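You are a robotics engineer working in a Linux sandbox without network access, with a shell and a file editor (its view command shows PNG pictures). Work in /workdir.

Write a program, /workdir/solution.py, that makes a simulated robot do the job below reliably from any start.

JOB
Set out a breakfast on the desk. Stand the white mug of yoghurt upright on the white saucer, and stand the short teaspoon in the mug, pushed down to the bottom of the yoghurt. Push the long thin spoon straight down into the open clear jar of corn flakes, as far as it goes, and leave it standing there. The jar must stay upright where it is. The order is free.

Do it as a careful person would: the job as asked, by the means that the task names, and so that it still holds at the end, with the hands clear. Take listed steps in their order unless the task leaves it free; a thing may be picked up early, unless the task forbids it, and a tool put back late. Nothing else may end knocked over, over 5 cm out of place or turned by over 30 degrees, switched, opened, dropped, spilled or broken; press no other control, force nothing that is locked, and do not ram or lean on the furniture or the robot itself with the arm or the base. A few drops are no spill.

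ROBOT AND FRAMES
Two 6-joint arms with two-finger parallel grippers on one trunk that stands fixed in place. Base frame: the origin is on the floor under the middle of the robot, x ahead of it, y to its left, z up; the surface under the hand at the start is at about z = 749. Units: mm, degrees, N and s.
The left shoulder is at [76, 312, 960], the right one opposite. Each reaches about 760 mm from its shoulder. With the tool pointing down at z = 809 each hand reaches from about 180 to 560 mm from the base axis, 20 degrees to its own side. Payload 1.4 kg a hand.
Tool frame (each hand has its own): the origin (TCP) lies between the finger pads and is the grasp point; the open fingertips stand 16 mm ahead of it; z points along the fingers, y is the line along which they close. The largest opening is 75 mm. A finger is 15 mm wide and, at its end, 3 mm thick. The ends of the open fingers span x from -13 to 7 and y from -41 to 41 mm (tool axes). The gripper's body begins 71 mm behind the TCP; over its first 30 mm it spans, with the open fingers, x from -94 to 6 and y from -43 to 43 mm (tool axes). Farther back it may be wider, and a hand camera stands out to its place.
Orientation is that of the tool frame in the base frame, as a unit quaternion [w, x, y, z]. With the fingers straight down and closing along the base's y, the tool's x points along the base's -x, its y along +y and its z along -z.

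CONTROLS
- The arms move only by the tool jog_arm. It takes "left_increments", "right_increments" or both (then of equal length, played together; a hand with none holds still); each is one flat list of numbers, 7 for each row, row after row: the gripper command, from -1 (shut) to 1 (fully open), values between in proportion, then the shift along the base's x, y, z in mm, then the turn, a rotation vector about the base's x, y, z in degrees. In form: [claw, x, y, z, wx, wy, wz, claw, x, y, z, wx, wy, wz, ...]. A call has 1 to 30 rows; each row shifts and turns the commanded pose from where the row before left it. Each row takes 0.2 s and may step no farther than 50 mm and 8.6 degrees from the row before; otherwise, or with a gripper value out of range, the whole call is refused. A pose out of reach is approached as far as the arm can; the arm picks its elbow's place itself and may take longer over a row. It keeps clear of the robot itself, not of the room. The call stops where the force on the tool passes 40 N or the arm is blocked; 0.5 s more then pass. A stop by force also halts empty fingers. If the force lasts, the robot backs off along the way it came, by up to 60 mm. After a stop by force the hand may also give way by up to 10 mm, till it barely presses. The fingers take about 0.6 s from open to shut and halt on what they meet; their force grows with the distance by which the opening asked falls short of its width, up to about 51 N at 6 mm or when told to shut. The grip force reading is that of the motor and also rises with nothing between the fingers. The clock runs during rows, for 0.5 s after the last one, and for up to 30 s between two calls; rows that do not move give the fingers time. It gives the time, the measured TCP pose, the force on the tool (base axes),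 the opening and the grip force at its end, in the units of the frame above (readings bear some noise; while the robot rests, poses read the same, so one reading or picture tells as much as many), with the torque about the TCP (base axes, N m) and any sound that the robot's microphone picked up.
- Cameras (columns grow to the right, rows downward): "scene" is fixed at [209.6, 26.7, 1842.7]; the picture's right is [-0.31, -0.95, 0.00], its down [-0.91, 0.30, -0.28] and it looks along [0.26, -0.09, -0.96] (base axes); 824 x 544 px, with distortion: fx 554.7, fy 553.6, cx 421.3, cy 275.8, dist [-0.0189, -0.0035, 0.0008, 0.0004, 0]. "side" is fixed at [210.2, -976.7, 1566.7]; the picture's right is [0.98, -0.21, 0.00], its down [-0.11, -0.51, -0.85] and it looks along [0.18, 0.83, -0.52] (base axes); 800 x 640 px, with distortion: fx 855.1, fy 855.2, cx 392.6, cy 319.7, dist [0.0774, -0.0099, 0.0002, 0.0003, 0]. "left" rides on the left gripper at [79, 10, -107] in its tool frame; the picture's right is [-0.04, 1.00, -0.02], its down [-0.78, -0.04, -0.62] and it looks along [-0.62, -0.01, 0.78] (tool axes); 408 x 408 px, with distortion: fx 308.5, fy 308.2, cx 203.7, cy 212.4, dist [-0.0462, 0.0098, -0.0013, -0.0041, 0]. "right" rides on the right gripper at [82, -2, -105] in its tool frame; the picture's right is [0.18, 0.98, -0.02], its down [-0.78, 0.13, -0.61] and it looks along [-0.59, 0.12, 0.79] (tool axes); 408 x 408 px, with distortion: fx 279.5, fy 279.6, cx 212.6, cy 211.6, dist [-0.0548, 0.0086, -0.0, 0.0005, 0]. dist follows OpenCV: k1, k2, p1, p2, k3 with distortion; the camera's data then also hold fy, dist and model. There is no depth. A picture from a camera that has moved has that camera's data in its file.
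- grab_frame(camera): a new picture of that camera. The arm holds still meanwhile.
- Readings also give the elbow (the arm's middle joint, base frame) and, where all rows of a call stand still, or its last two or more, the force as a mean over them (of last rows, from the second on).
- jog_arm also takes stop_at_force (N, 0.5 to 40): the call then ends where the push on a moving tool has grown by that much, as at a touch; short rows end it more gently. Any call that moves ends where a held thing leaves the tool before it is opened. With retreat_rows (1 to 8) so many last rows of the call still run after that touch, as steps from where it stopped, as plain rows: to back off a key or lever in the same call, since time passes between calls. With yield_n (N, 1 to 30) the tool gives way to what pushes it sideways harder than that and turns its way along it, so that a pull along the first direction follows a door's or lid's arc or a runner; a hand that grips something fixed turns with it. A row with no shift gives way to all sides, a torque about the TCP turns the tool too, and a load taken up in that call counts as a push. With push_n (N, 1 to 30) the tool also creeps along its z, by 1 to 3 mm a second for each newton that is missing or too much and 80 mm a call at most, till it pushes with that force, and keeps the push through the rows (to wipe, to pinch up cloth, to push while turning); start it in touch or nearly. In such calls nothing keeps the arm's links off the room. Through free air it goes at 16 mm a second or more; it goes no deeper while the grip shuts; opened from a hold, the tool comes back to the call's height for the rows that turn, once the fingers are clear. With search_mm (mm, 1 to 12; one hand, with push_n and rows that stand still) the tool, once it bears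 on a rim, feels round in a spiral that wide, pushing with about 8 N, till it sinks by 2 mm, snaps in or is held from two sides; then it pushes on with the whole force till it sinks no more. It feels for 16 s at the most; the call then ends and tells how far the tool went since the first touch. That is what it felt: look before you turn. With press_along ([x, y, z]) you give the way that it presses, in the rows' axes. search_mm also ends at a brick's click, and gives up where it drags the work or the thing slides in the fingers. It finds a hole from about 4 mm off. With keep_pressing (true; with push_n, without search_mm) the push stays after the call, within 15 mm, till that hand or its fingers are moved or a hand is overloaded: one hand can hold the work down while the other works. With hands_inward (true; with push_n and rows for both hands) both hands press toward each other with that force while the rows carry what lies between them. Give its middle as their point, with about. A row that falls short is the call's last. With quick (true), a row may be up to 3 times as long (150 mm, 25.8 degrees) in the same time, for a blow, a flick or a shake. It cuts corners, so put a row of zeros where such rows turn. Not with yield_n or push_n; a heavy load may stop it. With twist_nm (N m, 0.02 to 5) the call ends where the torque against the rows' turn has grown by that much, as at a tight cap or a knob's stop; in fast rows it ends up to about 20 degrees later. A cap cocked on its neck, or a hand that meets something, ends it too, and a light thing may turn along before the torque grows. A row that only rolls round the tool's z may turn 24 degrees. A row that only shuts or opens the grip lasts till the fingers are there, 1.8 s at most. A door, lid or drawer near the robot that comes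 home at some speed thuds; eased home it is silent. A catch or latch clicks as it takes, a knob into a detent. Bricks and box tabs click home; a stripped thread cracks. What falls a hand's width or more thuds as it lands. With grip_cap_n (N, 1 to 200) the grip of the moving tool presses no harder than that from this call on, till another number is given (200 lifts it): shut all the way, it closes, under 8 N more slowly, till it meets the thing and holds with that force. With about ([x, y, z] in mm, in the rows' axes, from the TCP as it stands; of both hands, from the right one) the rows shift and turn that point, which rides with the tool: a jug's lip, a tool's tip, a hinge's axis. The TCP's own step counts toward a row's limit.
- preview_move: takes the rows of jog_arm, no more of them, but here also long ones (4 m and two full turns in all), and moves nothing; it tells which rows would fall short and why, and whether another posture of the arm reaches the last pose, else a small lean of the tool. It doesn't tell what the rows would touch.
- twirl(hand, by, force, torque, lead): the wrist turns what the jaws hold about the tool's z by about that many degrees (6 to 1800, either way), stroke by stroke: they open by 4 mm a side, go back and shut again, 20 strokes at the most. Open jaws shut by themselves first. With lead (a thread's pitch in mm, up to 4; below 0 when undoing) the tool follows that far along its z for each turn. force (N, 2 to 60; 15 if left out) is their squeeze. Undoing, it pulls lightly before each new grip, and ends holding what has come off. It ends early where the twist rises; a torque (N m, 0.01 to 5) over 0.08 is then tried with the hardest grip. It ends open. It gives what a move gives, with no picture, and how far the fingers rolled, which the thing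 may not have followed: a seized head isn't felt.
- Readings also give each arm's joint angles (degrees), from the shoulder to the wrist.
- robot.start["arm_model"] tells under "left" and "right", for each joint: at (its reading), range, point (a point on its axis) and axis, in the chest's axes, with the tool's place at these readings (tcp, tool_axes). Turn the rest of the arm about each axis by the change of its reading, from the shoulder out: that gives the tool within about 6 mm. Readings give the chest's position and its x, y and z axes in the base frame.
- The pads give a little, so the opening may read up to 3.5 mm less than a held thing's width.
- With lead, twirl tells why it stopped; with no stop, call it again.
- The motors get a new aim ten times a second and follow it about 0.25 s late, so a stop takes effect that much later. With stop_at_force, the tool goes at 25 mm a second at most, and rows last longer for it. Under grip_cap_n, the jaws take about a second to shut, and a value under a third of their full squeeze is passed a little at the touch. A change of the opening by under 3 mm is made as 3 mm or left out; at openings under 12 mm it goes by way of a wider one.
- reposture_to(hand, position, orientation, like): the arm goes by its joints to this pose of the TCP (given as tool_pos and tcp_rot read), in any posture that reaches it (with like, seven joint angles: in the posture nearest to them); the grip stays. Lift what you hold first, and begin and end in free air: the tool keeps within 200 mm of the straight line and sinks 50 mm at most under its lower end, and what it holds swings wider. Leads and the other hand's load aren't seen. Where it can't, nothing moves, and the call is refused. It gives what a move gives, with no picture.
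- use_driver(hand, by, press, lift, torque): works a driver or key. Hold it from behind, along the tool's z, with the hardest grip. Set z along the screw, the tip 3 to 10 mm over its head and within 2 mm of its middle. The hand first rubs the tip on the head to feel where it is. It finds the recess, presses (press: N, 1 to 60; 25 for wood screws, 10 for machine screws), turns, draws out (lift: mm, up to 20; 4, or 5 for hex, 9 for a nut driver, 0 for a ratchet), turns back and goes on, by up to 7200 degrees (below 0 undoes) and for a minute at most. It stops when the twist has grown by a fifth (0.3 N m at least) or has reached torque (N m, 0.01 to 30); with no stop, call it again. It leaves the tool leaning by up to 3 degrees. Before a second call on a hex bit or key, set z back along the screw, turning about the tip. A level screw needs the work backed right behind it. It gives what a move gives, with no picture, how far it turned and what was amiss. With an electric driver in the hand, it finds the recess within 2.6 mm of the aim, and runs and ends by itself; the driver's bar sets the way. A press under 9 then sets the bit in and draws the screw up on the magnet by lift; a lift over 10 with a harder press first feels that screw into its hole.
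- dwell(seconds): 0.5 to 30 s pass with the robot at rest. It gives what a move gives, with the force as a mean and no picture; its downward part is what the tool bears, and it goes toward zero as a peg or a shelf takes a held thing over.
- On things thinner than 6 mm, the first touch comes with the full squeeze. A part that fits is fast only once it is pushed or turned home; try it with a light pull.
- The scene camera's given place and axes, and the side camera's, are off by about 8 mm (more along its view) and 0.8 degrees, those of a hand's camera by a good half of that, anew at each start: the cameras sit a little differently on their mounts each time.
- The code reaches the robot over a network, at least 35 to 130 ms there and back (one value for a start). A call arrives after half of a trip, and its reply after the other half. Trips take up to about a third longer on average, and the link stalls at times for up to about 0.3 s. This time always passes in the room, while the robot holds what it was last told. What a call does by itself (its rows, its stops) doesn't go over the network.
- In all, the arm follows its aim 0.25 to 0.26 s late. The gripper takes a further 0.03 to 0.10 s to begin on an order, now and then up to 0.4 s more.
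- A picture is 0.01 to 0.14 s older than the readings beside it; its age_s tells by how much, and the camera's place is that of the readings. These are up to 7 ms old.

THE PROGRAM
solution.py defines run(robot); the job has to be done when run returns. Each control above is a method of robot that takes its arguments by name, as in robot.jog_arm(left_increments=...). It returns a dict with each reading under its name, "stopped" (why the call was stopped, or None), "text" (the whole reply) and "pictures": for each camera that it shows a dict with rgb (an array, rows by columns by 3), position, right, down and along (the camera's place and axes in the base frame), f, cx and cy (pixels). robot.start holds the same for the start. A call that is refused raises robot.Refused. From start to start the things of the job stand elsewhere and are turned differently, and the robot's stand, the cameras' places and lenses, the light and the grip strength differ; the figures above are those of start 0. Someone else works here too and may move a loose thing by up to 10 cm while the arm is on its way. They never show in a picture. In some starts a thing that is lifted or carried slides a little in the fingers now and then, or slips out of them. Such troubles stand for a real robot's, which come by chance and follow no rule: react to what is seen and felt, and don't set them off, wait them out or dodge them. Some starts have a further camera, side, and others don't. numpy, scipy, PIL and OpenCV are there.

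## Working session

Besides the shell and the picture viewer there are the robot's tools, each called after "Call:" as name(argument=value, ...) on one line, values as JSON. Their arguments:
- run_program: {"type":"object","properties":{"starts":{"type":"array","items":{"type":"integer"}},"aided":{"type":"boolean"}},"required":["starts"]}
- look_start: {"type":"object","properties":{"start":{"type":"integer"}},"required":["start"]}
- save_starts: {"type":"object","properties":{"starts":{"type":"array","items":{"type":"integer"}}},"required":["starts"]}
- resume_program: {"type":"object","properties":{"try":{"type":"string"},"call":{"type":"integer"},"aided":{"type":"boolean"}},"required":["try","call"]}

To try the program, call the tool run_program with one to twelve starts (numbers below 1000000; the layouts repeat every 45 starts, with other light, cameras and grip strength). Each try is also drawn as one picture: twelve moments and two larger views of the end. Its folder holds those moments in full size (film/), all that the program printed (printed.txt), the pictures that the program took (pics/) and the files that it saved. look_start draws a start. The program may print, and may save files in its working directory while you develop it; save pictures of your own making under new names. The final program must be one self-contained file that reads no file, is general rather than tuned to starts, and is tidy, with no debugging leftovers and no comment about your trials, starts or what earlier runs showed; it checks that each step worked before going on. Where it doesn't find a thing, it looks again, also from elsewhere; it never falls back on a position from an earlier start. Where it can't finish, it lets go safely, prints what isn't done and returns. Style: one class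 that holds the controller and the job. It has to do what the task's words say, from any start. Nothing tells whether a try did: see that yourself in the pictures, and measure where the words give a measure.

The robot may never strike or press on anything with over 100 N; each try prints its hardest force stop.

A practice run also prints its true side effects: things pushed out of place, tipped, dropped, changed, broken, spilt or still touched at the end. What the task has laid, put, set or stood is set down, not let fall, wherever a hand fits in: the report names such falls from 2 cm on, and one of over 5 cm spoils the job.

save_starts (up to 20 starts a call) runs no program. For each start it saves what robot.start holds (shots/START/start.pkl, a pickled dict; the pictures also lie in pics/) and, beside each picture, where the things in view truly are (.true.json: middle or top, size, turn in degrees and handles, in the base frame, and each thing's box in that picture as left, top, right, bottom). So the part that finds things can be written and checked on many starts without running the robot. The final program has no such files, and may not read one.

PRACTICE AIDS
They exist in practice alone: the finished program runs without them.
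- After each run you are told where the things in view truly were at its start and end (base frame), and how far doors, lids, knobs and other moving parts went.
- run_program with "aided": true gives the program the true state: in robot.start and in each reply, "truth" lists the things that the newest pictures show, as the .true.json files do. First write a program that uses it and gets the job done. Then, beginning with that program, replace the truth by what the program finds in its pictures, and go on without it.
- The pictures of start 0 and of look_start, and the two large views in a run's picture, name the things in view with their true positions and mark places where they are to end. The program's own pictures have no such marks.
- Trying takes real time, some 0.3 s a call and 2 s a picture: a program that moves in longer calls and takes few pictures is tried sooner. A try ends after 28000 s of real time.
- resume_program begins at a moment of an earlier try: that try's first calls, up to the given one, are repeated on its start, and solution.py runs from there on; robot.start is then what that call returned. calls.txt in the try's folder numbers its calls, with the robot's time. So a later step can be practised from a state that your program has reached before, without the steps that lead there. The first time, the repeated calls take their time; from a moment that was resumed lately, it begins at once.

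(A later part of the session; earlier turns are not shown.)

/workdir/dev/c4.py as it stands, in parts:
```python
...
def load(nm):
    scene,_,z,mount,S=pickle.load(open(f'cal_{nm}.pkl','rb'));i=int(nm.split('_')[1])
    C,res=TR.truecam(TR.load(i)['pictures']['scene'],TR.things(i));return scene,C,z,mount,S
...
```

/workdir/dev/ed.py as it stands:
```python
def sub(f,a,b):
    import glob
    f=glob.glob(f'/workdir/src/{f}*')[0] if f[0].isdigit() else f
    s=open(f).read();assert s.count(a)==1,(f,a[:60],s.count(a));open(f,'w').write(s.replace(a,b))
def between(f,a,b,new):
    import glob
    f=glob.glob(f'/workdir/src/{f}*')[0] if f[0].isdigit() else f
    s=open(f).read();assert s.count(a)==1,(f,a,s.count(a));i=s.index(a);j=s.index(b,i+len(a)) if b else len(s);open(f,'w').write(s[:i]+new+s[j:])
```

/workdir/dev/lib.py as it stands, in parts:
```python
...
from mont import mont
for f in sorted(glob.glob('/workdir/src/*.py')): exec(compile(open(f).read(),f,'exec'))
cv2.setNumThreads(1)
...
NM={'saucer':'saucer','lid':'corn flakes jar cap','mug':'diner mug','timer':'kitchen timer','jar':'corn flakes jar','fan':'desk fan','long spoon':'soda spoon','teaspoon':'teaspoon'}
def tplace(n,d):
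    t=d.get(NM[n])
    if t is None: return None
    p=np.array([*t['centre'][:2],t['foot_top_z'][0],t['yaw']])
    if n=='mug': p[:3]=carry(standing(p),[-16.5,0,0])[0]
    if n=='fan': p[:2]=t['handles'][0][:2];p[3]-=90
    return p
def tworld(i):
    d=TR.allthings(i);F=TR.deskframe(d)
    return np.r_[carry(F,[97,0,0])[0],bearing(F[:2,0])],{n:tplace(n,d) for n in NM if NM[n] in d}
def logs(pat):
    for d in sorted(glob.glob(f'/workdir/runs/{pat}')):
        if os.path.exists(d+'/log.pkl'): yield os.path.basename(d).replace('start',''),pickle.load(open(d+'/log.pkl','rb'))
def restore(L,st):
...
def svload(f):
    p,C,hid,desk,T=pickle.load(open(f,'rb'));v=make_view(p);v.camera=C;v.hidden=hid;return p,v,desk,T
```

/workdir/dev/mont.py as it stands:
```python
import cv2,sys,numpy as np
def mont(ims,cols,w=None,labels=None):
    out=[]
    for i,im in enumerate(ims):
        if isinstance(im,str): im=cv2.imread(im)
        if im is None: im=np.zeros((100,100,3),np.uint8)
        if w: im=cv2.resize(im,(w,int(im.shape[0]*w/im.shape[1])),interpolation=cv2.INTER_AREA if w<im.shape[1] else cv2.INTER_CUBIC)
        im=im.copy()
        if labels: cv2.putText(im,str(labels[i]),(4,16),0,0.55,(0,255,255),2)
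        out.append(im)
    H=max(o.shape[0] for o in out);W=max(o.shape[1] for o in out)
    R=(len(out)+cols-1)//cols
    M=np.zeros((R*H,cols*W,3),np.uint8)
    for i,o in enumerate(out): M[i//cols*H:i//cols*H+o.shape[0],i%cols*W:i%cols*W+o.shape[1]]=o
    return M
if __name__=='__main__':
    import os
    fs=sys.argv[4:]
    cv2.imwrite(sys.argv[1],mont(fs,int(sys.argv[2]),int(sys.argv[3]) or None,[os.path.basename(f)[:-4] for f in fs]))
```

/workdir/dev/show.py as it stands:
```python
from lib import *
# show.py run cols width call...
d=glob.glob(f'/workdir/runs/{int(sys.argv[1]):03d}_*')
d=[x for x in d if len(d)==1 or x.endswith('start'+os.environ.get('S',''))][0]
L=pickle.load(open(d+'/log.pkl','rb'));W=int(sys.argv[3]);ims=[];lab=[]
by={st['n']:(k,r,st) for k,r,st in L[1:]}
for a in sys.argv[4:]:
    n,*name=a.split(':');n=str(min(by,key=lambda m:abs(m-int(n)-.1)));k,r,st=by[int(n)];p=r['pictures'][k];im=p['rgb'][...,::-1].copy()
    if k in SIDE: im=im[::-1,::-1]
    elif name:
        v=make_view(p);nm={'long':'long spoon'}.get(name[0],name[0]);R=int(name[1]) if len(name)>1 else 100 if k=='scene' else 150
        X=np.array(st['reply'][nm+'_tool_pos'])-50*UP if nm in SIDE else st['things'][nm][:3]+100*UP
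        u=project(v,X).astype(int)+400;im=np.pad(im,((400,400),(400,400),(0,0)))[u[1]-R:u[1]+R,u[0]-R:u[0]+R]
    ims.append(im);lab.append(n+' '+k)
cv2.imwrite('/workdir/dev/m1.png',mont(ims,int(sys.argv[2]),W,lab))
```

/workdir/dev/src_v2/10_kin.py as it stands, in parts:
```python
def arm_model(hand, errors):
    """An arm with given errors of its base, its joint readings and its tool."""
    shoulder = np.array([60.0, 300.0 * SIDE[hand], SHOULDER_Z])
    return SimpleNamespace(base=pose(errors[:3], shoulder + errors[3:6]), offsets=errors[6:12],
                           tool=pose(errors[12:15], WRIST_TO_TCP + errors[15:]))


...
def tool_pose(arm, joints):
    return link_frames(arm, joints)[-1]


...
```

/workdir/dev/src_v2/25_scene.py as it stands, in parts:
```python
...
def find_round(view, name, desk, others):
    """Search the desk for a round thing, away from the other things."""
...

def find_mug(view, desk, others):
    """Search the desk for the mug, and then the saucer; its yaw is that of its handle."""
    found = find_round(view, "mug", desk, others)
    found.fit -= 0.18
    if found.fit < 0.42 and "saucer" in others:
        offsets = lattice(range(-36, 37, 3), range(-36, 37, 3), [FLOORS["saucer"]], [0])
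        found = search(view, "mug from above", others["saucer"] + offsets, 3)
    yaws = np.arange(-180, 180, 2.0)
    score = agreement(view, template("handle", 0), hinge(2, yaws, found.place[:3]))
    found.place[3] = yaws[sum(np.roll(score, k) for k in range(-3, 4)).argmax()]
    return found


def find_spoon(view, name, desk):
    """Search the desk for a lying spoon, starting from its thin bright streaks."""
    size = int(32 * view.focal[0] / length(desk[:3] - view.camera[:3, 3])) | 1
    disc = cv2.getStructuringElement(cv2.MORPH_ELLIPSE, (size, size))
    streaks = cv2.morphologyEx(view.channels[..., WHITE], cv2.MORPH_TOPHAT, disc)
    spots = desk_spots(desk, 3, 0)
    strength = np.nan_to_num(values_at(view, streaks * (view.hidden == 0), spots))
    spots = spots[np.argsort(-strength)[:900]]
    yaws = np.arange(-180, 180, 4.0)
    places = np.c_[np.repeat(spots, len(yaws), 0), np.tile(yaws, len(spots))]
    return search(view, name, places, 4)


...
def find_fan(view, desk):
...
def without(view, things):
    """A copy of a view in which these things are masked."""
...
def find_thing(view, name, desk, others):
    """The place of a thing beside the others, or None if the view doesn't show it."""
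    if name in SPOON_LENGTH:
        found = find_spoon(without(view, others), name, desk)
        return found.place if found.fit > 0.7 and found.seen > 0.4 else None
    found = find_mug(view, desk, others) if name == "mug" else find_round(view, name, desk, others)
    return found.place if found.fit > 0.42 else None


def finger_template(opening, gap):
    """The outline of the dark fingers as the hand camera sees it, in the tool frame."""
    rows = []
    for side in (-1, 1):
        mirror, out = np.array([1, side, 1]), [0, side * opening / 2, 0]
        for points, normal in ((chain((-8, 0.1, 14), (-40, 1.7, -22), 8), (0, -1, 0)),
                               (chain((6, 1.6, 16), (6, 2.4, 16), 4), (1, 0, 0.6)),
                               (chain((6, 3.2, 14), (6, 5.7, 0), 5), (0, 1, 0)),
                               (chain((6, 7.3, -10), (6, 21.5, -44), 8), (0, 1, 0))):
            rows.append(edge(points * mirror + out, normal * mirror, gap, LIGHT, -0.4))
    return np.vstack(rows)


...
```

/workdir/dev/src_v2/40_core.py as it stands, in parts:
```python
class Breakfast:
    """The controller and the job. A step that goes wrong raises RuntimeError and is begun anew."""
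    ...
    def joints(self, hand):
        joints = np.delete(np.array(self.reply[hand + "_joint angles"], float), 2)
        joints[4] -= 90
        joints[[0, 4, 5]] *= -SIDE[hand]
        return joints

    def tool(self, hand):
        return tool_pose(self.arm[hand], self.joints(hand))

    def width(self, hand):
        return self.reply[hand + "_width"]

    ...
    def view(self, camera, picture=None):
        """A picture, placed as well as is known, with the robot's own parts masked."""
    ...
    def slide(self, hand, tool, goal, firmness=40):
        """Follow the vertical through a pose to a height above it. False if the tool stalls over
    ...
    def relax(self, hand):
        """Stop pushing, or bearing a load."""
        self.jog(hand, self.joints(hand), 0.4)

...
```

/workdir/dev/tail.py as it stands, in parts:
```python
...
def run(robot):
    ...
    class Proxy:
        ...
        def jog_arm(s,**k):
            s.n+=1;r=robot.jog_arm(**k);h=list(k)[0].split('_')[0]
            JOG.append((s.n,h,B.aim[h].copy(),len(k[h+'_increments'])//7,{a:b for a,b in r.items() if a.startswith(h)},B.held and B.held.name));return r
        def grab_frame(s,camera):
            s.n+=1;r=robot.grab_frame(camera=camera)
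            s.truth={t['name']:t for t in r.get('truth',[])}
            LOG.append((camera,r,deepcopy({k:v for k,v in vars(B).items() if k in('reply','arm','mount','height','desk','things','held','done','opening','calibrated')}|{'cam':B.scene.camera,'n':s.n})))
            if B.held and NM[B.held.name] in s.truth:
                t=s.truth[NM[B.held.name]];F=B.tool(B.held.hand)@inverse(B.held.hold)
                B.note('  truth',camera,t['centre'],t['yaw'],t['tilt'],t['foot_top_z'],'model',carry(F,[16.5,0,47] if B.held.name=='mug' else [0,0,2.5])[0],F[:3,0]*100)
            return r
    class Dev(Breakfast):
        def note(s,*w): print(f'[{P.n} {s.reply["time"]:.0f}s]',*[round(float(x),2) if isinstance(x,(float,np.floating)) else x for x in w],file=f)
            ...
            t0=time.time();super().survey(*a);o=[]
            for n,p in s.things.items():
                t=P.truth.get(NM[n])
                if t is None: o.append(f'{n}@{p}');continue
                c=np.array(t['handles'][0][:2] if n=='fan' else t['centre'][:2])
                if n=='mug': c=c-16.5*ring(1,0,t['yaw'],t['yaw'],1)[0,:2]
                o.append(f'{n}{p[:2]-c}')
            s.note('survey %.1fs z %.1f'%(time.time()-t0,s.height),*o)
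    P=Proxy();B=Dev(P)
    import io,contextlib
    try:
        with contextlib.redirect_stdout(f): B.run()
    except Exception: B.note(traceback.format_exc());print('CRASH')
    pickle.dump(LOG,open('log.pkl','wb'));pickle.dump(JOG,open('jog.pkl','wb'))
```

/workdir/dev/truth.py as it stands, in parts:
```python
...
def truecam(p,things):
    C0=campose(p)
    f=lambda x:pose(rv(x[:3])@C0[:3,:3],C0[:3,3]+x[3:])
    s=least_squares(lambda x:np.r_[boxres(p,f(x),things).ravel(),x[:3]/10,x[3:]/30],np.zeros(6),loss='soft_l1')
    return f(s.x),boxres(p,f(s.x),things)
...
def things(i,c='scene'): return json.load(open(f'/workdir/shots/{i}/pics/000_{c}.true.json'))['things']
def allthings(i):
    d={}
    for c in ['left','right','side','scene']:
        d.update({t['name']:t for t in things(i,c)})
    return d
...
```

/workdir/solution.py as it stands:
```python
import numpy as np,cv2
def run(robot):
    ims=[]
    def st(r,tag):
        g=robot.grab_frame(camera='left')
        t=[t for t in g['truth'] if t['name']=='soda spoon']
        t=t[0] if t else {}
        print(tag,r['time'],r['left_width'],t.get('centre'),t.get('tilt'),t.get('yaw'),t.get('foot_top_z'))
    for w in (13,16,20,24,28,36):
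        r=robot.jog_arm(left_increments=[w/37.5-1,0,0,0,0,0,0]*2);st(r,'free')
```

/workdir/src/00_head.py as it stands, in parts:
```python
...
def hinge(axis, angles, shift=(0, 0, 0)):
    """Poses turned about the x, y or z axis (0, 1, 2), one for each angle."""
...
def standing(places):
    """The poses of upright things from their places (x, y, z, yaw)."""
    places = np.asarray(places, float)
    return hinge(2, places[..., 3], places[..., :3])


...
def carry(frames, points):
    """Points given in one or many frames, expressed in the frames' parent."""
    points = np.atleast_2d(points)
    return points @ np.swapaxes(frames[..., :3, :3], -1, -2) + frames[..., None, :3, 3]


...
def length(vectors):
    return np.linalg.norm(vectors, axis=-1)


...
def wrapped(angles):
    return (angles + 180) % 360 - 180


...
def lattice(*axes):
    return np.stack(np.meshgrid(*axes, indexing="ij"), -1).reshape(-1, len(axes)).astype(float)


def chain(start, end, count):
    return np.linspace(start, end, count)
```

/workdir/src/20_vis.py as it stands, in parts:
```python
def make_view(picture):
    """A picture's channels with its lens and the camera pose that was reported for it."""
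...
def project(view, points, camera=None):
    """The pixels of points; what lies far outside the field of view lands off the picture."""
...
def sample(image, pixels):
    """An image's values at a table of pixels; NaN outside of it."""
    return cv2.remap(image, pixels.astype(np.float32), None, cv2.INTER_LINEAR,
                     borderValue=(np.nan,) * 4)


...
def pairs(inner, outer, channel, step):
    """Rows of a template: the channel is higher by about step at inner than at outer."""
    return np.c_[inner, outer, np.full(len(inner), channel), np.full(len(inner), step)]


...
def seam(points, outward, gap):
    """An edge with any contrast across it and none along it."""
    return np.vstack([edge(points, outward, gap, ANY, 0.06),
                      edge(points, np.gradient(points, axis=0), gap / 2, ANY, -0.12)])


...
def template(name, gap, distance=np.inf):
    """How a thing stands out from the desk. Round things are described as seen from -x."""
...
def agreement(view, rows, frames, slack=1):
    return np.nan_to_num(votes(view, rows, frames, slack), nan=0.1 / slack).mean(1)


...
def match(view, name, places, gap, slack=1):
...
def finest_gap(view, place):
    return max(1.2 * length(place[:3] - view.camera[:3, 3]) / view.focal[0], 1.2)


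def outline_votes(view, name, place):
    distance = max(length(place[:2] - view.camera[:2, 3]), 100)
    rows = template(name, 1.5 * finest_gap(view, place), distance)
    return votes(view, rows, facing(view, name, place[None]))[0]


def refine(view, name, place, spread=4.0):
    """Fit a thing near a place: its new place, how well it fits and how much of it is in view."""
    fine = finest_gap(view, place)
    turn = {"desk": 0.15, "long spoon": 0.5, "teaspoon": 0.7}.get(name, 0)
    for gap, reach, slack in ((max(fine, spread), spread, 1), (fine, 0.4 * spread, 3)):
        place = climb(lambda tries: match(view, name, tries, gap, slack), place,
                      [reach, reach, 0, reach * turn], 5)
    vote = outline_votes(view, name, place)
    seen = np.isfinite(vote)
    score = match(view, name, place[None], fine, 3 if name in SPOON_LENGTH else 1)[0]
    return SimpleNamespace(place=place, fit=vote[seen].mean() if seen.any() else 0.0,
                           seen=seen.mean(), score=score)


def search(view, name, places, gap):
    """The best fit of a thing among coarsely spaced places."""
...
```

```bash
cd /workdir/dev && export OMP_NUM_THREADS=1 OPENBLAS_NUM_THREADS=1; cat > s6.py <<'E'
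from lib import *
p,v,desk,T=svload('sv/014_12_188.pkl');u=project(v,tplace('saucer',T)[:3]).astype(int)
a=p['rgb'][max(u[1]-130,0):u[1]+170,u[0]-170:u[0]+170,::-1]
p,v,desk,T=svload('sv/014_12_3.pkl')
b=p['rgb'][max(u[1]-130,0):u[1]+170,u[0]-170:u[0]+170,::-1]
cv2.imwrite('m1.png',mont([b,a],2,600,['3','188']))
# contrast statistics at true places over all saved starts
S={}
for i in TR.STARTS:
    st=TR.load(i);d=TR.things(i);p=st['pictures']['scene'];v=make_view(p);v.camera=TR.truecam(p,d)[0]
    for n in SPOON_LENGTH:
        if NM[n] not in d: continue
        r=refine(v,n,tplace(n,d),2)
        rows=template(n,1.5*finest_gap(v,r.place));F=standing(r.place)[None]
        s=(sample(v.channels,project(v,carry(F,rows[:,:3])))-sample(v.channels,project(v,carry(F,rows[:,3:6]))))[0]
        S[i,n[0]]=np.r_[np.nanmedian(s,0),r.fit]
for k in sorted(S,key=lambda k:S[k][4])[:12]: print(k,np.round(S[k],2).tolist())
print(np.round(np.median(list(S.values()),0),2).tolist())
E
python3 s6.py
```

```text
nan
numpy/_core/fromnumeric.py:3860: RuntimeWarning: Mean of empty slice.
  return _methods._mean(a, axis=axis, dtype=dtype,
numpy/_core/_methods.py:144: RuntimeWarning: invalid value encountered in scalar divide
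  ret = ret.dtype.type(ret / rcount)
```

View /workdir/dev/m1.png

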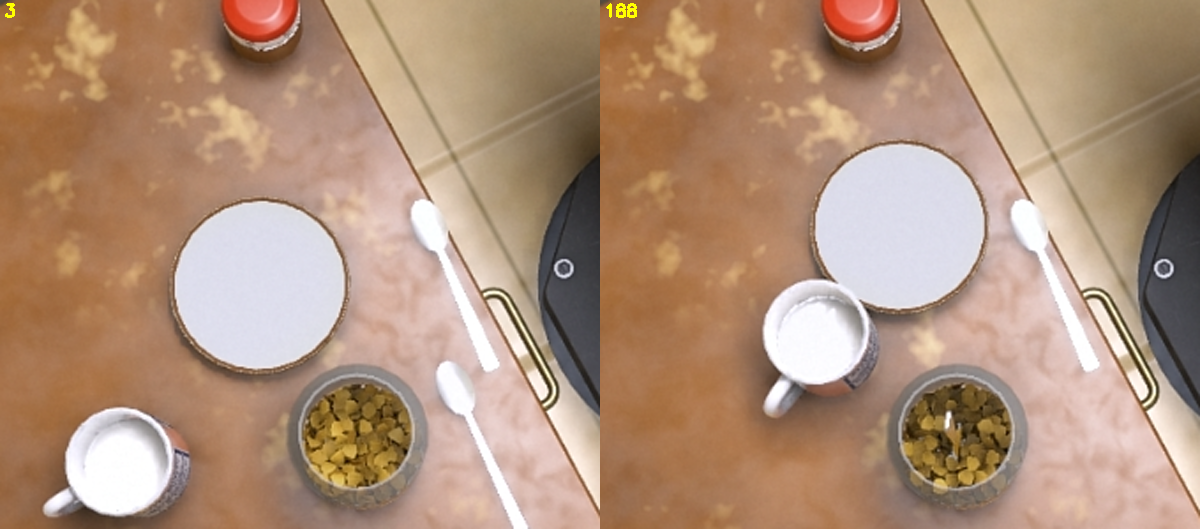

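```bash
cd /workdir/dev && export OMP_NUM_THREADS=1 OPENBLAS_NUM_THREADS=1; cat truth.py | head -45; grep -l "survey" t*.py; cat t12.py
```

```text
import numpy as np, cv2, pickle, json
from scipy.optimize import least_squares
from kin import *
A=np.linspace(0,2*np.pi,72,endpoint=False)
def ring(r,z,cx=0): return np.c_[cx+r*np.cos(A),r*np.sin(A),np.full(len(A),z)]
def spoon(L): return np.r_[np.c_[L/2-19+19*np.cos(A),11.5*np.sin(A),np.full(len(A),2.5)],[[-L/2,5,0],[-L/2,-5,0],[-L/2,5,3],[-L/2,-5,3]]]
MODEL={'saucer':np.r_[ring(72,20),ring(35,0)],'corn flakes jar cap':np.r_[ring(44,0),ring(44,16)],'corn flakes jar':np.r_[ring(47,0),ring(50,4),ring(50,122),ring(42,150)],
 'diner mug':np.r_[ring(39,0,-16.5),ring(39,94,-16.5),[[55,0,49],[48,0,70],[48,0,28]]],'teaspoon':spoon(151),'soda spoon':spoon(216),'kitchen timer':np.r_[ring(31,0),ring(31,34)]}
def campose(p): 
    R=np.c_[p['right'],p['down'],p['along']];u,_,v=np.linalg.svd(R);return pose(u@v,p['position'])
def proj(p,C,X):
    Y=(X-C[:3,3])@C[:3,:3];x=Y[:,0]/Y[:,2];y=Y[:,1]/Y[:,2];k1,k2,p1,p2,k3=p['dist'];r=x*x+y*y;d=1+k1*r+k2*r*r
    return np.c_[p['f']*(x*d+2*p1*x*y+p2*(r+2*x*x))+p['cx'],p['fy']*(y*d+p1*(r+2*y*y)+2*p2*x*y)+p['cy']]
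def pts(t): return MODEL[t['name']]@rv([0,0,t['yaw']]).T+[t['centre'][0],t['centre'][1],t['foot_top_z'][0]]
def boxres(p,C,things):
    out=[];H,W=p['rgb'].shape[:2]
    for t in things:
        if t['name'] in MODEL and 'box' in t and t.get('tilt',0)==0:
            b=np.array(t['box'],float)
            if b[0]<-30 or b[1]<-30 or b[2]>W+30 or b[3]>H+30: continue
            u=proj(p,C,pts(t));out.append(np.r_[u.min(0),u.max(0)]-b)
    return np.array(out).reshape(-1,4)
def truecam(p,things):
    C0=campose(p)
    f=lambda x:pose(rv(x[:3])@C0[:3,:3],C0[:3,3]+x[3:])
    s=least_squares(lambda x:np.r_[boxres(p,f(x),things).ravel(),x[:3]/10,x[3:]/30],np.zeros(6),loss='soft_l1')
    return f(s.x),boxres(p,f(s.x),things)
STARTS=[i for i in list(range(46))+[65,83] if i not in (23,25)]
def load(i): return pickle.load(open(f'/workdir/shots/{i}/start.pkl','rb'))
def things(i,c='scene'): return json.load(open(f'/workdir/shots/{i}/pics/000_{c}.true.json'))['things']
def allthings(i):
    d={}
    for c in ['left','right','side','scene']:
        d.update({t['name']:t for t in things(i,c)})
    return d
def deskframe(d):
    t=d['desk drawer'];c=np.array(t['centre']);h=np.array(t['handles'][0]);a=np.degrees(np.arctan2(c[1]-h[1],c[0]-h[0]))
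    return pose(rv([0,0,a]),[c[0],c[1],d['saucer']['foot_top_z'][0]])
def ortho(p,C,F,x0,x1,y0,y1,s):
    xs=np.arange(x1,x0,-s);ys=np.arange(y1,y0,-s);Y,X=np.meshgrid(ys,xs)
    P=np.c_[X.ravel(),Y.ravel(),np.zeros(X.size)]@F[:3,:3].T+F[:3,3]
    u=proj(p,C,P).astype(np.float32).reshape(*X.shape,2)
    return cv2.remap(p['rgb'],u,None,cv2.INTER_CUBIC)
tail.py
from t10 import *
def holds(name,leans,alongs,rolls=(0,),skews=(0,)):
    H=[];I=[]
    for lean,flip,al,ro,sk in product(leans,(0,180),alongs,rolls,skews):
        hold=hinge(1,-lean)@hinge(0,180)@hinge(2,flip);c=carry(hold,FINGER_CORNERS);low=c[(c@[.01,0,1]).argmin()]
        H.append(hinge(2,sk,[al-SPOON_LENGTH[name]/2,0,0])@hinge(0,ro)@shifted(hold,-low));I.append((lean,flip,al,ro,sk))
    return np.array(H),np.array(I)
def one(a):
    i,n=a
    desk,T=tworld(i);S=room_solids(desk);line=f'{i:2d} {n[:4]}'
    for m,p in T.items():
        if m not in SPOON_LENGTH: S.update(thing_solids(m,p))
    L=SPOON_LENGTH[n]
    H,I=holds(n,(-35,-25,-12,0,12,25,35),list(np.linspace(14,L-55,6))+[L-22],(-8,0,8),(-20,0,20))
    R=np.array([rate(h,standing(T[n])[None],H,30,S,('desk',n))[0] for h in SIDE])
    hd=I[:,2]<L-30;r0=I[:,3]==0;s0=I[:,4]==0
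    for tag,m in (('plain',hd&r0&s0),('bowl',~hd&r0&s0),('roll',hd&s0),('skew',hd&r0),('both',hd)):
        X=np.where(m,R,-99);h,k=np.unravel_index(X.argmax(),X.shape);line+=f' |{tag} {X.max():3.0f} {"lr"[h]} '+','.join(str(int(v)) for v in I[k]).ljust(17)
    return line
if __name__=='__main__':
    from multiprocessing import Pool
    print('\n'.join(Pool(2).map(one,[(i,'long spoon') for i in (0,1,3,7,9,12,16,20,31,37,44)])))
```

```bash
cd /workdir/dev && export OMP_NUM_THREADS=1 OPENBLAS_NUM_THREADS=1; cat > s7.py <<'E'
from lib import *
for i in TR.STARTS:
    st=TR.load(i);p=st['pictures']['scene'];C=TR.truecam(p,TR.things(i))[0]
    B=Breakfast(SimpleNamespace(start=st));B.scene.camera=C;v=B.view('scene',p)
    pickle.dump((p,C,v.hidden,tworld(i)[0],TR.allthings(i)),open(f'sv/000_{i}_0.pkl','wb'))
E
python3 s7.py; cat > s5.py <<'E'
from lib import *
def meas(v,n,r):
    x=np.arctanh(np.clip(outline_votes(v,n,r.place),-.9999,.9999))*.25;x=x[np.isfinite(x)]
    if not len(x): return [0]*5
    return [r.fit,np.tanh(x/.1).mean(),np.percentile(x,25),np.tanh((x-.05)/.05).mean(),r.seen]
def one(f):
    p,v,desk,T=svload(f);W={n:tplace(n,T) for n in NM if NM[n] in T and T[NM[n]]['tilt']<20};o=[]
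    for n in SPOON_LENGTH:
        if n in W:
            u=without(v,{k:p for k,p in W.items() if k!=n});o.append((1,f[3:-4]+n[0],meas(u,n,refine(u,n,W[n]))))
    u=without(v,W);n='teaspoon';o.append((0,f[3:-4],meas(u,n,find_spoon(u,n,desk))))
    return o
from multiprocessing import Pool
O=sum(Pool(2).map(one,sorted(glob.glob('sv/*.pkl'))),[]);pickle.dump(O,open('s5.pkl','wb'))
for k in range(4):
    t=sorted((round(float(m[k]),2),n,round(float(m[4]),1)) for y,n,m in O if y and m[4]>.4);f=sorted((round(float(m[k]),2),n,round(float(m[4]),1)) for y,n,m in O if not y and m[4]>.4)
    print(k,'true',t[:5],'\n  false',f[-5:])
E
python3 s5.py
```

```text
0 true [(0.56, '014_1_406t', 0.6), (0.6, '014_12_188t', 1.0), (0.6, '014_12_266t', 1.0), (0.6, '014_12_355t', 1.0), (0.61, '014_12_159t', 1.0)] 
  false [(0.53, '014_20_112', 0.6), (0.53, '014_20_160', 0.6), (0.54, '014_20_60', 0.5), (0.78, '000_83_0', 1.0), (0.79, '000_38_0', 1.0)]
1 true [(0.63, '014_1_406t', 0.6), (0.78, '014_1_156t', 0.6), (0.79, '014_1_362t', 0.6), (0.92, '014_12_103t', 1.0), (0.92, '014_12_159t', 1.0)] 
  false [(0.68, '000_13_0', 0.5), (0.74, '010_13_3', 0.5), (0.74, '010_13_81', 0.5), (0.89, '000_83_0', 1.0), (0.95, '000_38_0', 1.0)]
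2 true [(0.03, '014_1_406t', 0.6), (0.09, '014_1_156t', 0.6), (0.12, '014_1_362t', 0.6), (0.14, '014_12_159t', 1.0), (0.14, '014_12_188t', 1.0)] 
  false [(0.05, '000_13_0', 0.5), (0.06, '010_13_81', 0.5), (0.07, '010_13_3', 0.5), (0.22, '000_38_0', 1.0), (0.23, '000_83_0', 1.0)]
3 true [(0.41, '014_1_406t', 0.6), (0.67, '014_1_156t', 0.6), (0.69, '014_1_362t', 0.6), (0.89, '000_4_0t', 1.0), (0.94, '000_32_0l', 1.0)] 
  false [(0.5, '000_13_0', 0.5), (0.58, '010_13_81', 0.5), (0.6, '010_13_3', 0.5), (0.83, '000_83_0', 1.0), (0.93, '000_38_0', 1.0)]
```

```bash
cd /workdir/dev && export OMP_NUM_THREADS=1 OPENBLAS_NUM_THREADS=1; python3 - <<'E'
from ed import *
sub('20','''    vote = outline_votes(view, name, place)
    seen = np.isfinite(vote)
    score = match(view, name, place[None], fine, 3 if name in SPOON_LENGTH else 1)[0]
    return SimpleNamespace(place=place, fit=vote[seen].mean() if seen.any() else 0.0,
                           seen=seen.mean(), score=score)
''','''    vote = outline_votes(view, name, place)
    seen = np.isfinite(vote)
    vote = vote[seen] if seen.any() else np.zeros(1)
    score = match(view, name, place[None], fine, 3 if name in SPOON_LENGTH else 1)[0]
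    return SimpleNamespace(place=place, score=score, seen=seen.mean(), fit=vote.mean(),
                           unbroken=(vote > 0.2).mean())
''')
between('25','def find_mug','def find_spoon','''def find_mug(view, desk, others):
    """Search the saucer for the mug, and then the desk; its yaw is that of its handle."""
    found = None
    if "saucer" in others:
        offsets = lattice(range(-36, 37, 3), range(-36, 37, 3), [FLOORS["saucer"]], [0])
        found = search(view, "mug from above", others["saucer"] + offsets, 3)
    if found is None or found.fit < 0.28:
        found = find_round(view, "mug", desk, others)
        if found.fit < 0.57:
            return None
    yaws = np.arange(-180, 180, 2.0)
    score = agreement(view, template("handle", 0), hinge(2, yaws, found.place[:3]))
    return np.r_[found.place[:3], yaws[sum(np.roll(score, k) for k in range(-3, 4)).argmax()]]


''')
between('25','''        return found.place if found.fit > 0.7 and''','def finger_template','''        return found.place if found.unbroken > 0.87 and found.seen > 0.4 else None
    if name == "mug":
        return find_mug(view, desk, others)
    found = find_round(view, name, desk, others)
    return found.place if found.fit > 0.42 else None


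''')
E
cat > s8.py <<'E'
from lib import *
def one(f):
    p,v,desk,T=svload(f);W={n:tplace(n,T) for n in NM if NM[n] in T and T[NM[n]]['tilt']<20};o=[]
    th={'fan':find_fan(v,desk)};E={}
    for n in [*ROUND_THINGS][:-1]+sorted(SPOON_LENGTH,key=lambda n:n not in W):
        x=find_thing(v,n,desk,th)
        if x is not None: th[n]=x
    for n in NM:
        if n in th and n in W:
            e=length((th[n]-W[n])[:2]);a=abs(wrapped(th[n][3]-W[n][3])) if n in GOALS else 0;E[n]=e
            if e>(5 if n not in('fan','timer') else 12) or a>12: o.append(f'{n} e{e:.0f} a{a:.0f}')
        elif n in th: o.append(f'{n} FALSE'+('?' if NM[n] not in T else ''))
        elif n in W:
            r=refine(v,n,W[n]);o.append(f'{n} MISS f{r.fit:.2f} s{r.seen:.1f}')
    return f[3:-4],o,E
from multiprocessing import Pool
O=Pool(2).map(one,sorted(glob.glob('sv/'+(sys.argv[1] if len(sys.argv)>1 else '*')+'.pkl')))
for f,o,E in O:
    if o: print(f,'; '.join(o))
print(len(O),{n:np.percentile([E[n] for _,_,E in O if n in E] or [0],[50,90]).round(1).tolist() for n in NM})
E
time python3 s8.py
```

```text
000_0_0 lid FALSE?
000_10_0 lid FALSE?; timer MISS f0.00 s0.0
000_12_0 lid FALSE?; timer MISS f0.34 s0.0
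000_13_0 lid FALSE?; timer MISS f0.00 s0.0
000_14_0 lid e5 a0
000_15_0 timer MISS f0.40 s0.6
000_16_0 lid FALSE?
000_17_0 timer MISS f0.00 s0.0
000_18_0 lid FALSE?; timer MISS f0.72 s0.1
000_19_0 timer MISS f0.00 s0.0
000_1_0 lid e5 a0
000_21_0 lid e7 a0; timer MISS f0.72 s0.1
000_22_0 timer MISS f0.00 s0.0
000_24_0 lid e6 a0; timer MISS f0.00 s0.0
000_26_0 lid FALSE?; timer MISS f0.51 s0.3
000_27_0 lid FALSE?; timer MISS f0.00 s0.0
000_28_0 timer MISS f0.00 s0.0
000_29_0 lid FALSE?
000_2_0 timer MISS f0.00 s0.0
000_30_0 timer MISS f0.00 s0.0
000_31_0 lid FALSE?; timer MISS f0.56 s0.3
000_32_0 timer MISS f0.00 s0.0
000_33_0 timer MISS f0.00 s0.0
000_34_0 lid e6 a0
000_35_0 lid e8 a0; timer MISS f0.00 s0.0
000_36_0 lid FALSE?; timer MISS f0.00 s0.0
000_37_0 lid FALSE?; timer MISS f0.00 s0.0
000_38_0 fan FALSE?
000_39_0 timer MISS f0.61 s0.0
000_3_0 lid FALSE?
000_40_0 lid FALSE?; timer MISS f0.00 s0.0
000_41_0 timer MISS f0.00 s0.0
000_42_0 lid FALSE?; timer MISS f0.00 s0.0
000_44_0 timer MISS f0.00 s0.0
000_45_0 lid FALSE?
000_4_0 lid FALSE?; timer MISS f0.00 s0.0
000_5_0 timer e21 a0; fan e76 a0
000_6_0 timer MISS f0.00 s0.0
000_7_0 timer MISS f0.00 s0.0
000_83_0 timer MISS f0.00 s0.0; fan FALSE?
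000_8_0 lid FALSE?; timer MISS f0.63 s0.2
010_13_3 lid FALSE?
010_13_81 lid e5 a0
012_2_211 lid e5 a0
012_42_3 lid FALSE?
014_0_3 lid FALSE?
014_12_188 mug MISS f0.51 s1.0
014_12_3 lid FALSE?
014_1_142 lid e5 a0
014_1_156 lid e5 a0; teaspoon MISS f0.67 s0.6
014_1_362 lid e5 a0; teaspoon MISS f0.69 s0.6
014_1_4 lid e5 a0
014_1_406 lid e5 a0; teaspoon MISS f0.56 s0.6
014_1_44 lid e5 a0
014_1_87 lid e5 a0
014_8_126 lid e5 a0
014_8_3 lid FALSE?
014_8_406 lid e5 a0; mug e1 a168
014_8_530 lid e5 a0
014_8_782 lid e5 a0; mug e1 a178
014_8_81 lid e5 a0
102 {'saucer': [1.1, 1.8], 'lid': [3.6, 5.3], 'mug': [1.8, 2.8], 'timer': [1.7, 4.7], 'jar': [1.9, 3.7], 'fan': [1.9, 3.9], 'long spoon': [1.4, 3.0], 'teaspoon': [1.6, 1.9]}
real	3m45.931s
user	7m14.592s
sys	0m7.817s
```

```bash
cd /workdir/dev && export OMP_NUM_THREADS=1 OPENBLAS_NUM_THREADS=1; cat > s9.py <<'E'
from lib import *
line = chain((46, 0, 76), (64, 0, 76), 5)
def sm(y,z,g,n=5): return np.vstack([seam(chain((44,s*y,z),(62,s*y,z-4),n),(0,s,0),g) for s in(-1,1)])
V={'old':template('handle',0),'seam':sm(6,76,2),'old+seam':np.vstack([template('handle',0),sm(6,76,2)]),'old+seam3':np.vstack([template('handle',0),sm(6,76,3,10)]),
'g9':np.vstack([pairs(line,line+[0,s*9,0],WHITE,.1) for s in(-1,1)]),'g7':np.vstack([pairs(line,line+[0,s*7,0],WHITE,.05) for s in(-1,1)]),'g10':np.vstack([pairs(line,line+[0,s*10,0],WHITE,.05) for s in(-1,1)])}
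D=[(f[3:-4],*svload(f)[1:]) for f in sorted(glob.glob('sv/*.pkl'))];yaws=np.arange(-180,180,2.)
M=[]
for f,v,desk,T in D:
    m=tplace('mug',T);M.append((m[3],refine(v,'mug from above' if m[2]>desk[2]+5 else 'mug',m).place))
for k,rows in V.items():
    bad=[]
    for (f,v,desk,T),(a,m) in zip(D,M):
        score=agreement(v,rows,hinge(2,yaws,m[:3]));y=yaws[sum(np.roll(score,k) for k in range(-3,4)).argmax()]
        if abs(wrapped(y-a))>10: bad.append((f,int(wrapped(y-a))))
    print(k,len(bad),bad[:6])
E
python3 s9.py
```

```text
old 2 [('014_8_406', -168), ('014_8_782', -178)]
seam 2 [('014_12_188', 138), ('014_12_412', 142)]
old+seam 0 []
old+seam3 0 []
g9 0 []
g7 6 [('000_32_0', -155), ('000_38_0', 24), ('000_7_0', 151), ('014_8_530', -175), ('014_9_289', -93), ('014_9_335', -93)]
g10 8 [('000_13_0', -82), ('000_24_0', 148), ('000_5_0', -74), ('010_13_3', -80), ('010_13_81', -82), ('012_2_148', 85)]
```

```bash
cd /workdir/dev && export OMP_NUM_THREADS=1 OPENBLAS_NUM_THREADS=1; python3 - <<'E'
from ed import *
sub('25','found.fit < 0.57','found.fit < 0.49')
sub('20','''        line = chain((46, 0, 76), (64, 0, 76), 5)
        parts = [pairs(line, line + [0, side * 15, 0], WHITE, 0.4) for side in (-1, 1)]
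''','''        line, sides = chain((45, 0, 76), (63, 0, 73), 5), np.array([[0, -1, 0], [0, 1, 0]])
        parts = [pairs(line, line + 15 * side, WHITE, 0.4) for side in sides]
        parts += [seam(line + 6 * side, side, 2) for side in sides]
''')
E
python3 s9.py | head -1
cat > h3.py <<'E'
from lib import *
np.set_printoptions(precision=2)
for d in sorted(glob.glob('/workdir/runs/'+sys.argv[1])):
    if not os.path.exists(d+'/jog.pkl'): continue
    X=[];last=None
    for n,h,aim,rows,r,held in pickle.load(open(d+'/jog.pkl','rb')):
        q=Breakfast.joints(SimpleNamespace(reply=r),h)
        if held=='mug' and rows>=6 and r[h+'_width']>2:
            z=tool_pose(arm_model(h,0*ARM_DOUBT),q+np.vstack([np.zeros(6),np.eye(6)]))[:,2,3]
            X.append((z[1:]-z[0],np.tanh(q-last),aim-q))
        last=q
    if not X: continue
    X=np.array(X);db=np.array([.2,.65,.45,.4,.3,.25])
    y=X[:,2]-db*X[:,1];c=(y*X[:,0]).sum(0)/((X[:,0]**2).sum(0)+1e-6)
    print(d[-12:],len(X),c,'res',(y-c*X[:,0]).std(0),'J',abs(X[:,0]).mean(0))
E
python3 h3.py '01[24]*'
```

```text
old 0 []
s/012_start2 8 [ 0.    0.23  0.22  1.65  6.15 81.48] res [0.1  0.14 0.24 0.23 0.47 0.35] J [0.   8.87 6.05 1.89 0.06 0.  ]
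/012_start42 9 [ 0.    0.23  0.21  1.72 -6.36 89.2 ] res [0.06 0.13 0.26 0.24 0.16 0.25] J [0.   9.51 6.64 2.66 0.08 0.  ]
s/014_start0 6 [ 0.    0.25  0.16  1.96 -1.1  -7.09] res [0.12 0.07 0.21 0.22 0.3  0.05] J [0.   9.24 6.09 1.86 0.35 0.05]
s/014_start1 8 [ 0.    0.23  0.28  1.52  0.03 21.03] res [0.05 0.15 0.26 0.42 0.24 0.1 ] J [ 0.   10.08  6.94  3.26  0.33  0.02]
/014_start12 34 [0.   0.2  0.18 1.22 1.35 9.74] res [0.19 0.36 0.58 0.95 0.64 0.32] J [0.   8.92 6.27 2.22 0.4  0.03]
/014_start20 7 [ 0.    0.22  0.2   1.6   3.16 32.72] res [0.1  0.14 0.29 0.27 0.27 0.24] J [0.   8.32 6.04 1.96 0.2  0.02]
s/014_start8 10 [ 0.    0.24  0.18  1.62  3.43 33.1 ] res [0.1  0.16 0.23 0.24 0.36 0.63] J [ 0.   10.42  6.95  3.41  0.05  0.03]
s/014_start9 10 [  0.     0.24   0.21   2.19   0.8  -22.09] res [0.11 0.23 0.43 0.55 0.41 0.24] J [0.   7.79 5.65 1.64 0.52 0.02]
```

```bash
cd /workdir; awk -F'[][ ]' '$2>=30 && $2<=40 || $2>=52 && $2<=58' runs/014_start9/log.txt | sed 's/  */ /g' | cut -c1-230; sed -n 34,39p runs/014_start9/calls.txt | cut -c1-200; grep -h -i "force" runs/014_start9/calls.txt | cut -c1-300 | head -3; ls runs/014_start9
```

```text
[30 80s] step [ 1.5 -0.1 1.8] [-0.1 -0.1 0.2] z 29.2 [-2.0, -1.9, 1.4] 35.9
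[31 81s] step [1.1 0.9 1.7] [ 0.1 -0.1 -0.1] z 28.6 [-1.5, -2.1, 2.3] 35.9
[32 82s] step [1.8 3. 2.2] [ 0.5 -0.4 0. ] z 24.9 [0.9, 0.5, 2.1] 35.9
[33 83s] step [-0.2 1.1 1.5] [ 0. -0.2 -0.2] z 20.4 [-1.7, -3.0, 4.1] 35.9
[34 84s] step [1. 0.6 6.1] [ 0.1 -0.2 -0. ] z 20.5 [-2.0, -1.5, 5.1] 35.9
[35 85s] step [0.5 1. 6. ] [ 0.1 -0.2 0. ] z 20.5 [-3.2, -3.4, 6.3] 35.9
[35 85s] down 3.58
[36 87s] shut 0.0 44.4
[37 88s] step [ -1. -1.2 -17.3] [-0.3 0.2 0.1] z 18.0 [0.0, 0.8, -2.4] 0.0
[38 90s] step [ -8.9 -10.4 -12.6] [-2.7 2.3 -0.1] z 23.4 [0.7, 0.7, -2.9] 0.0
[39 91s] step [-1.7 -1.5 0.6] [-0.3 0.4 -0.2] z 42.0 [-0.5, 0.2, -2.5] 0.0
[40 92s] step [2.3 1.7 1.7] [ 0.7 -0.5 -0.3] z 59.0 [1.3, 2.5, -2.5] 0.0
[40 92s] TROUBLE the fingers have no proper hold of the long spoon
[52 120s] step [-0.1 0.8 -1.6] [ 0.2 -0.1 -0. ] z 25.4 [3.8, 3.3, 0.0] 35.9
[53 121s] step [ 0.3 -0.2 3.2] [ 0.1 -0. -0.1] z 22.6 [-0.3, 0.0, 2.4] 35.9
[54 122s] step [-1.4 0.4 3.6] [-0.1 0.1 0. ] z 20.2 [-6.0, -6.6, 4.5] 35.9
[55 123s] step [-0.7 0.2 6.2] [-0. 0.1 -0. ] z 20.4 [-4.8, -5.3, 7.1] 35.9
[55 123s] down 3.4
[56 124s] TROUBLE stopped in row 2 (right hand): the force on the tool passed its limit at 40 N (the readings are from after the stop); the commanded pose is now the measured one
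34 84.4 s jog_arm
35 85.4 s jog_arm
36 87.2 s jog_arm
37 88.4 s jog_arm
38 89.6 s jog_arm
39 91.0 s jog_arm
calls.txt
film
film.png
jog.pkl
log.pkl
log.txt
pics
printed.txt
solution.py
```

```bash
cd /workdir/dev && export OMP_NUM_THREADS=1 OPENBLAS_NUM_THREADS=1; cat > mkres.py <<'E'
from lib import *
import base64
run,start,call=map(int,sys.argv[1:4]);d=f'/workdir/runs/{run:03d}_start{start}'
L=pickle.load(open(d+'/log.pkl','rb'));J=pickle.load(open(d+'/jog.pkl','rb'))
st=[s for k,r,s in L[1:] if s['n']<=call][-1];st.pop('reply')
st['aim']={h:a for n,h,a,*_ in J if n<=call}
src=''.join(open(f).read() for f in sorted(glob.glob('/workdir/src/*.py')))
tail=open('tail.py').read().replace('P=Proxy();B=Dev(P)','''P=Proxy();P.start={**robot.start,'pictures':{c:robot.grab_frame(camera=c)['pictures'][c] for c in('scene','left','right')}};B=Dev(P)
    import base64;st=pickle.loads(base64.b64decode(STATE));B.aim.update(st.pop('aim'));B.scene.camera=st.pop('cam');vars(B).update(st)''').replace('B.run()','exp(B,robot)')
open('../solution.py','w').write(src+f'\nSTATE={base64.b64encode(pickle.dumps(st))!r}\n'+open(sys.argv[4]).read()+tail)
E
cat > e1.py <<'E'
def exp(B,robot):
    h='right';B.opening[h]=36;B.view(h)
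    B.reply=robot.jog_arm(right_increments=[-1,0,0,0,0,0,0]*8,grip_cap_n=12);B.opening[h]=0
    B.note('shut',B.width(h),B.reply[h+'_gripper_force'],B.reply['stopped'],B.reply[h+'_contact_force']);B.view(h)
    t=B.tool(h);B.relax(h);B.slide(h,t,20,120);r=robot.grab_frame(camera=h)
    B.note('lift',B.width(h),[(t['tilt'],t['foot_top_z']) for t in r['truth'] if t['name']=='soda spoon'])
    for cap in (20,30,200):
        B.reply=robot.jog_arm(right_increments=[-1,0,0,0,0,0,0]*8,grip_cap_n=cap);r=robot.grab_frame(camera=h)
        B.note('cap',cap,B.width(h),B.reply[h+'_gripper_force'],[(t['tilt'],t['foot_top_z']) for t in r['truth'] if t['name']=='soda spoon'])
E
python3 mkres.py 14 9 35 e1.py
```

```text
(no output)
```

Call:
resume_program(try="014_start9", call=35, aided=true)

```text
start 9: the program ran to its end; ended at 101 s after 16 calls; force stops 0; side effects: the hand isn't clear of soda spoon; picture: runs/017_start9/film.png
truly, at the start (base frame, mm): diner mug middle [673.0, -238.0, 795.0], turned -18.0 degrees; saucer middle [433.0, -199.0, 759.0], turned 9.0 degrees; teaspoon middle [326.0, -59.0, 751.0], turned -84.0 degrees; soda spoon middle [421.0, 42.0, 751.0], turned -106.0 degrees; corn flakes jar middle [507.0, -14.0, 823.0], turned 13.0 degrees; dial middle [325.0, -322.0, 796.0], turned to 0.0 degrees (shut 0.0, open 355.0); kitchen timer middle [325.0, -322.0, 765.0], turned -58.0 degrees; desk fan speed dial middle [487.0, 232.0, 795.0], turned to 0.0 degrees (shut 0.0, open 120.0); desk fan vanes middle [515.0, 238.0, 1013.0], turned to 0.0 degrees (shut 0.0, open 180.0); desk fan middle [556.0, 247.0, 948.0], turned -78.0 degrees; desk drawer middle [430.0, -63.0, 640.0], slid to 0.0 (shut 0.0, open 300.0); corn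 flakes jar cap middle [671.0, -12.0, 756.0], turned -148.0 degrees
truly, at the end (base frame, mm): diner mug middle [673.0, -238.0, 795.0], turned -18.0 degrees; saucer middle [433.0, -199.0, 759.0], turned 9.0 degrees; teaspoon middle [326.0, -59.0, 751.0], turned -84.0 degrees; soda spoon middle [423.0, 45.0, 751.0], turned -110.0 degrees; corn flakes jar middle [507.0, -14.0, 823.0], turned 13.0 degrees; desk fan speed dial middle [487.0, 232.0, 795.0], turned to 0.0 degrees (shut 0.0, open 120.0); desk drawer middle [430.0, -63.0, 640.0], slid to 0.0 (shut 0.0, open 300.0); desk fan middle [556.0, 247.0, 948.0], turned -78.0 degrees; corn flakes jar cap middle [671.0, -12.0, 756.0], turned -148.0 degrees; desk fan vanes middle [515.0, 238.0, 1013.0], turned to 0.0 degrees (shut 0.0, open 180.0); dial middle [325.0, -322.0, 796.0], turned to 0.0 degrees (shut 0.0, open 355.0); kitchen timer middle [325.0, -322.0, 765.0], turned -58.0 degrees
truly, parts that move: dial turns from 0 (shut) to 355 (open) degrees: 0 at the start, 0 to 0 on the way, 0 at the end; desk fan speed dial turns from 0 (shut) to 120 (open) degrees: 0 at the start, 0 to 0 on the way, 0 at the end; desk fan vanes turns from 0 (shut) to 180 (open) degrees: 0 at the start, 0 to 0 on the way, 0 at the end; desk drawer slides from 0 (shut) to 300 (open) mm: 0 at the start, 0 to 0 on the way, 0 at the end; permit file drawer slides from 0 (shut) to 360 (open) mm: 0 at the start, 0 to 0 on the way, 0 at the end
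```

```bash
cd /workdir/dev; grep -v step ../runs/017*/log.txt; python3 show.py 17 2 600 1 2
```

```text
[1 90s] shut 0.8 0.4 None [-1.4, -2.2, 3.9]
[5 94s] lift 0.8 [(0, [748.0, 753.0])]
[5 96s] cap 20 0.8 0.0 [(0, [748.0, 753.0])]
[5 98s] cap 30 0.8 0.1 [(0, [748.0, 753.0])]
[5 101s] cap 200 0.8 0.2 [(0, [748.0, 753.0])]
```

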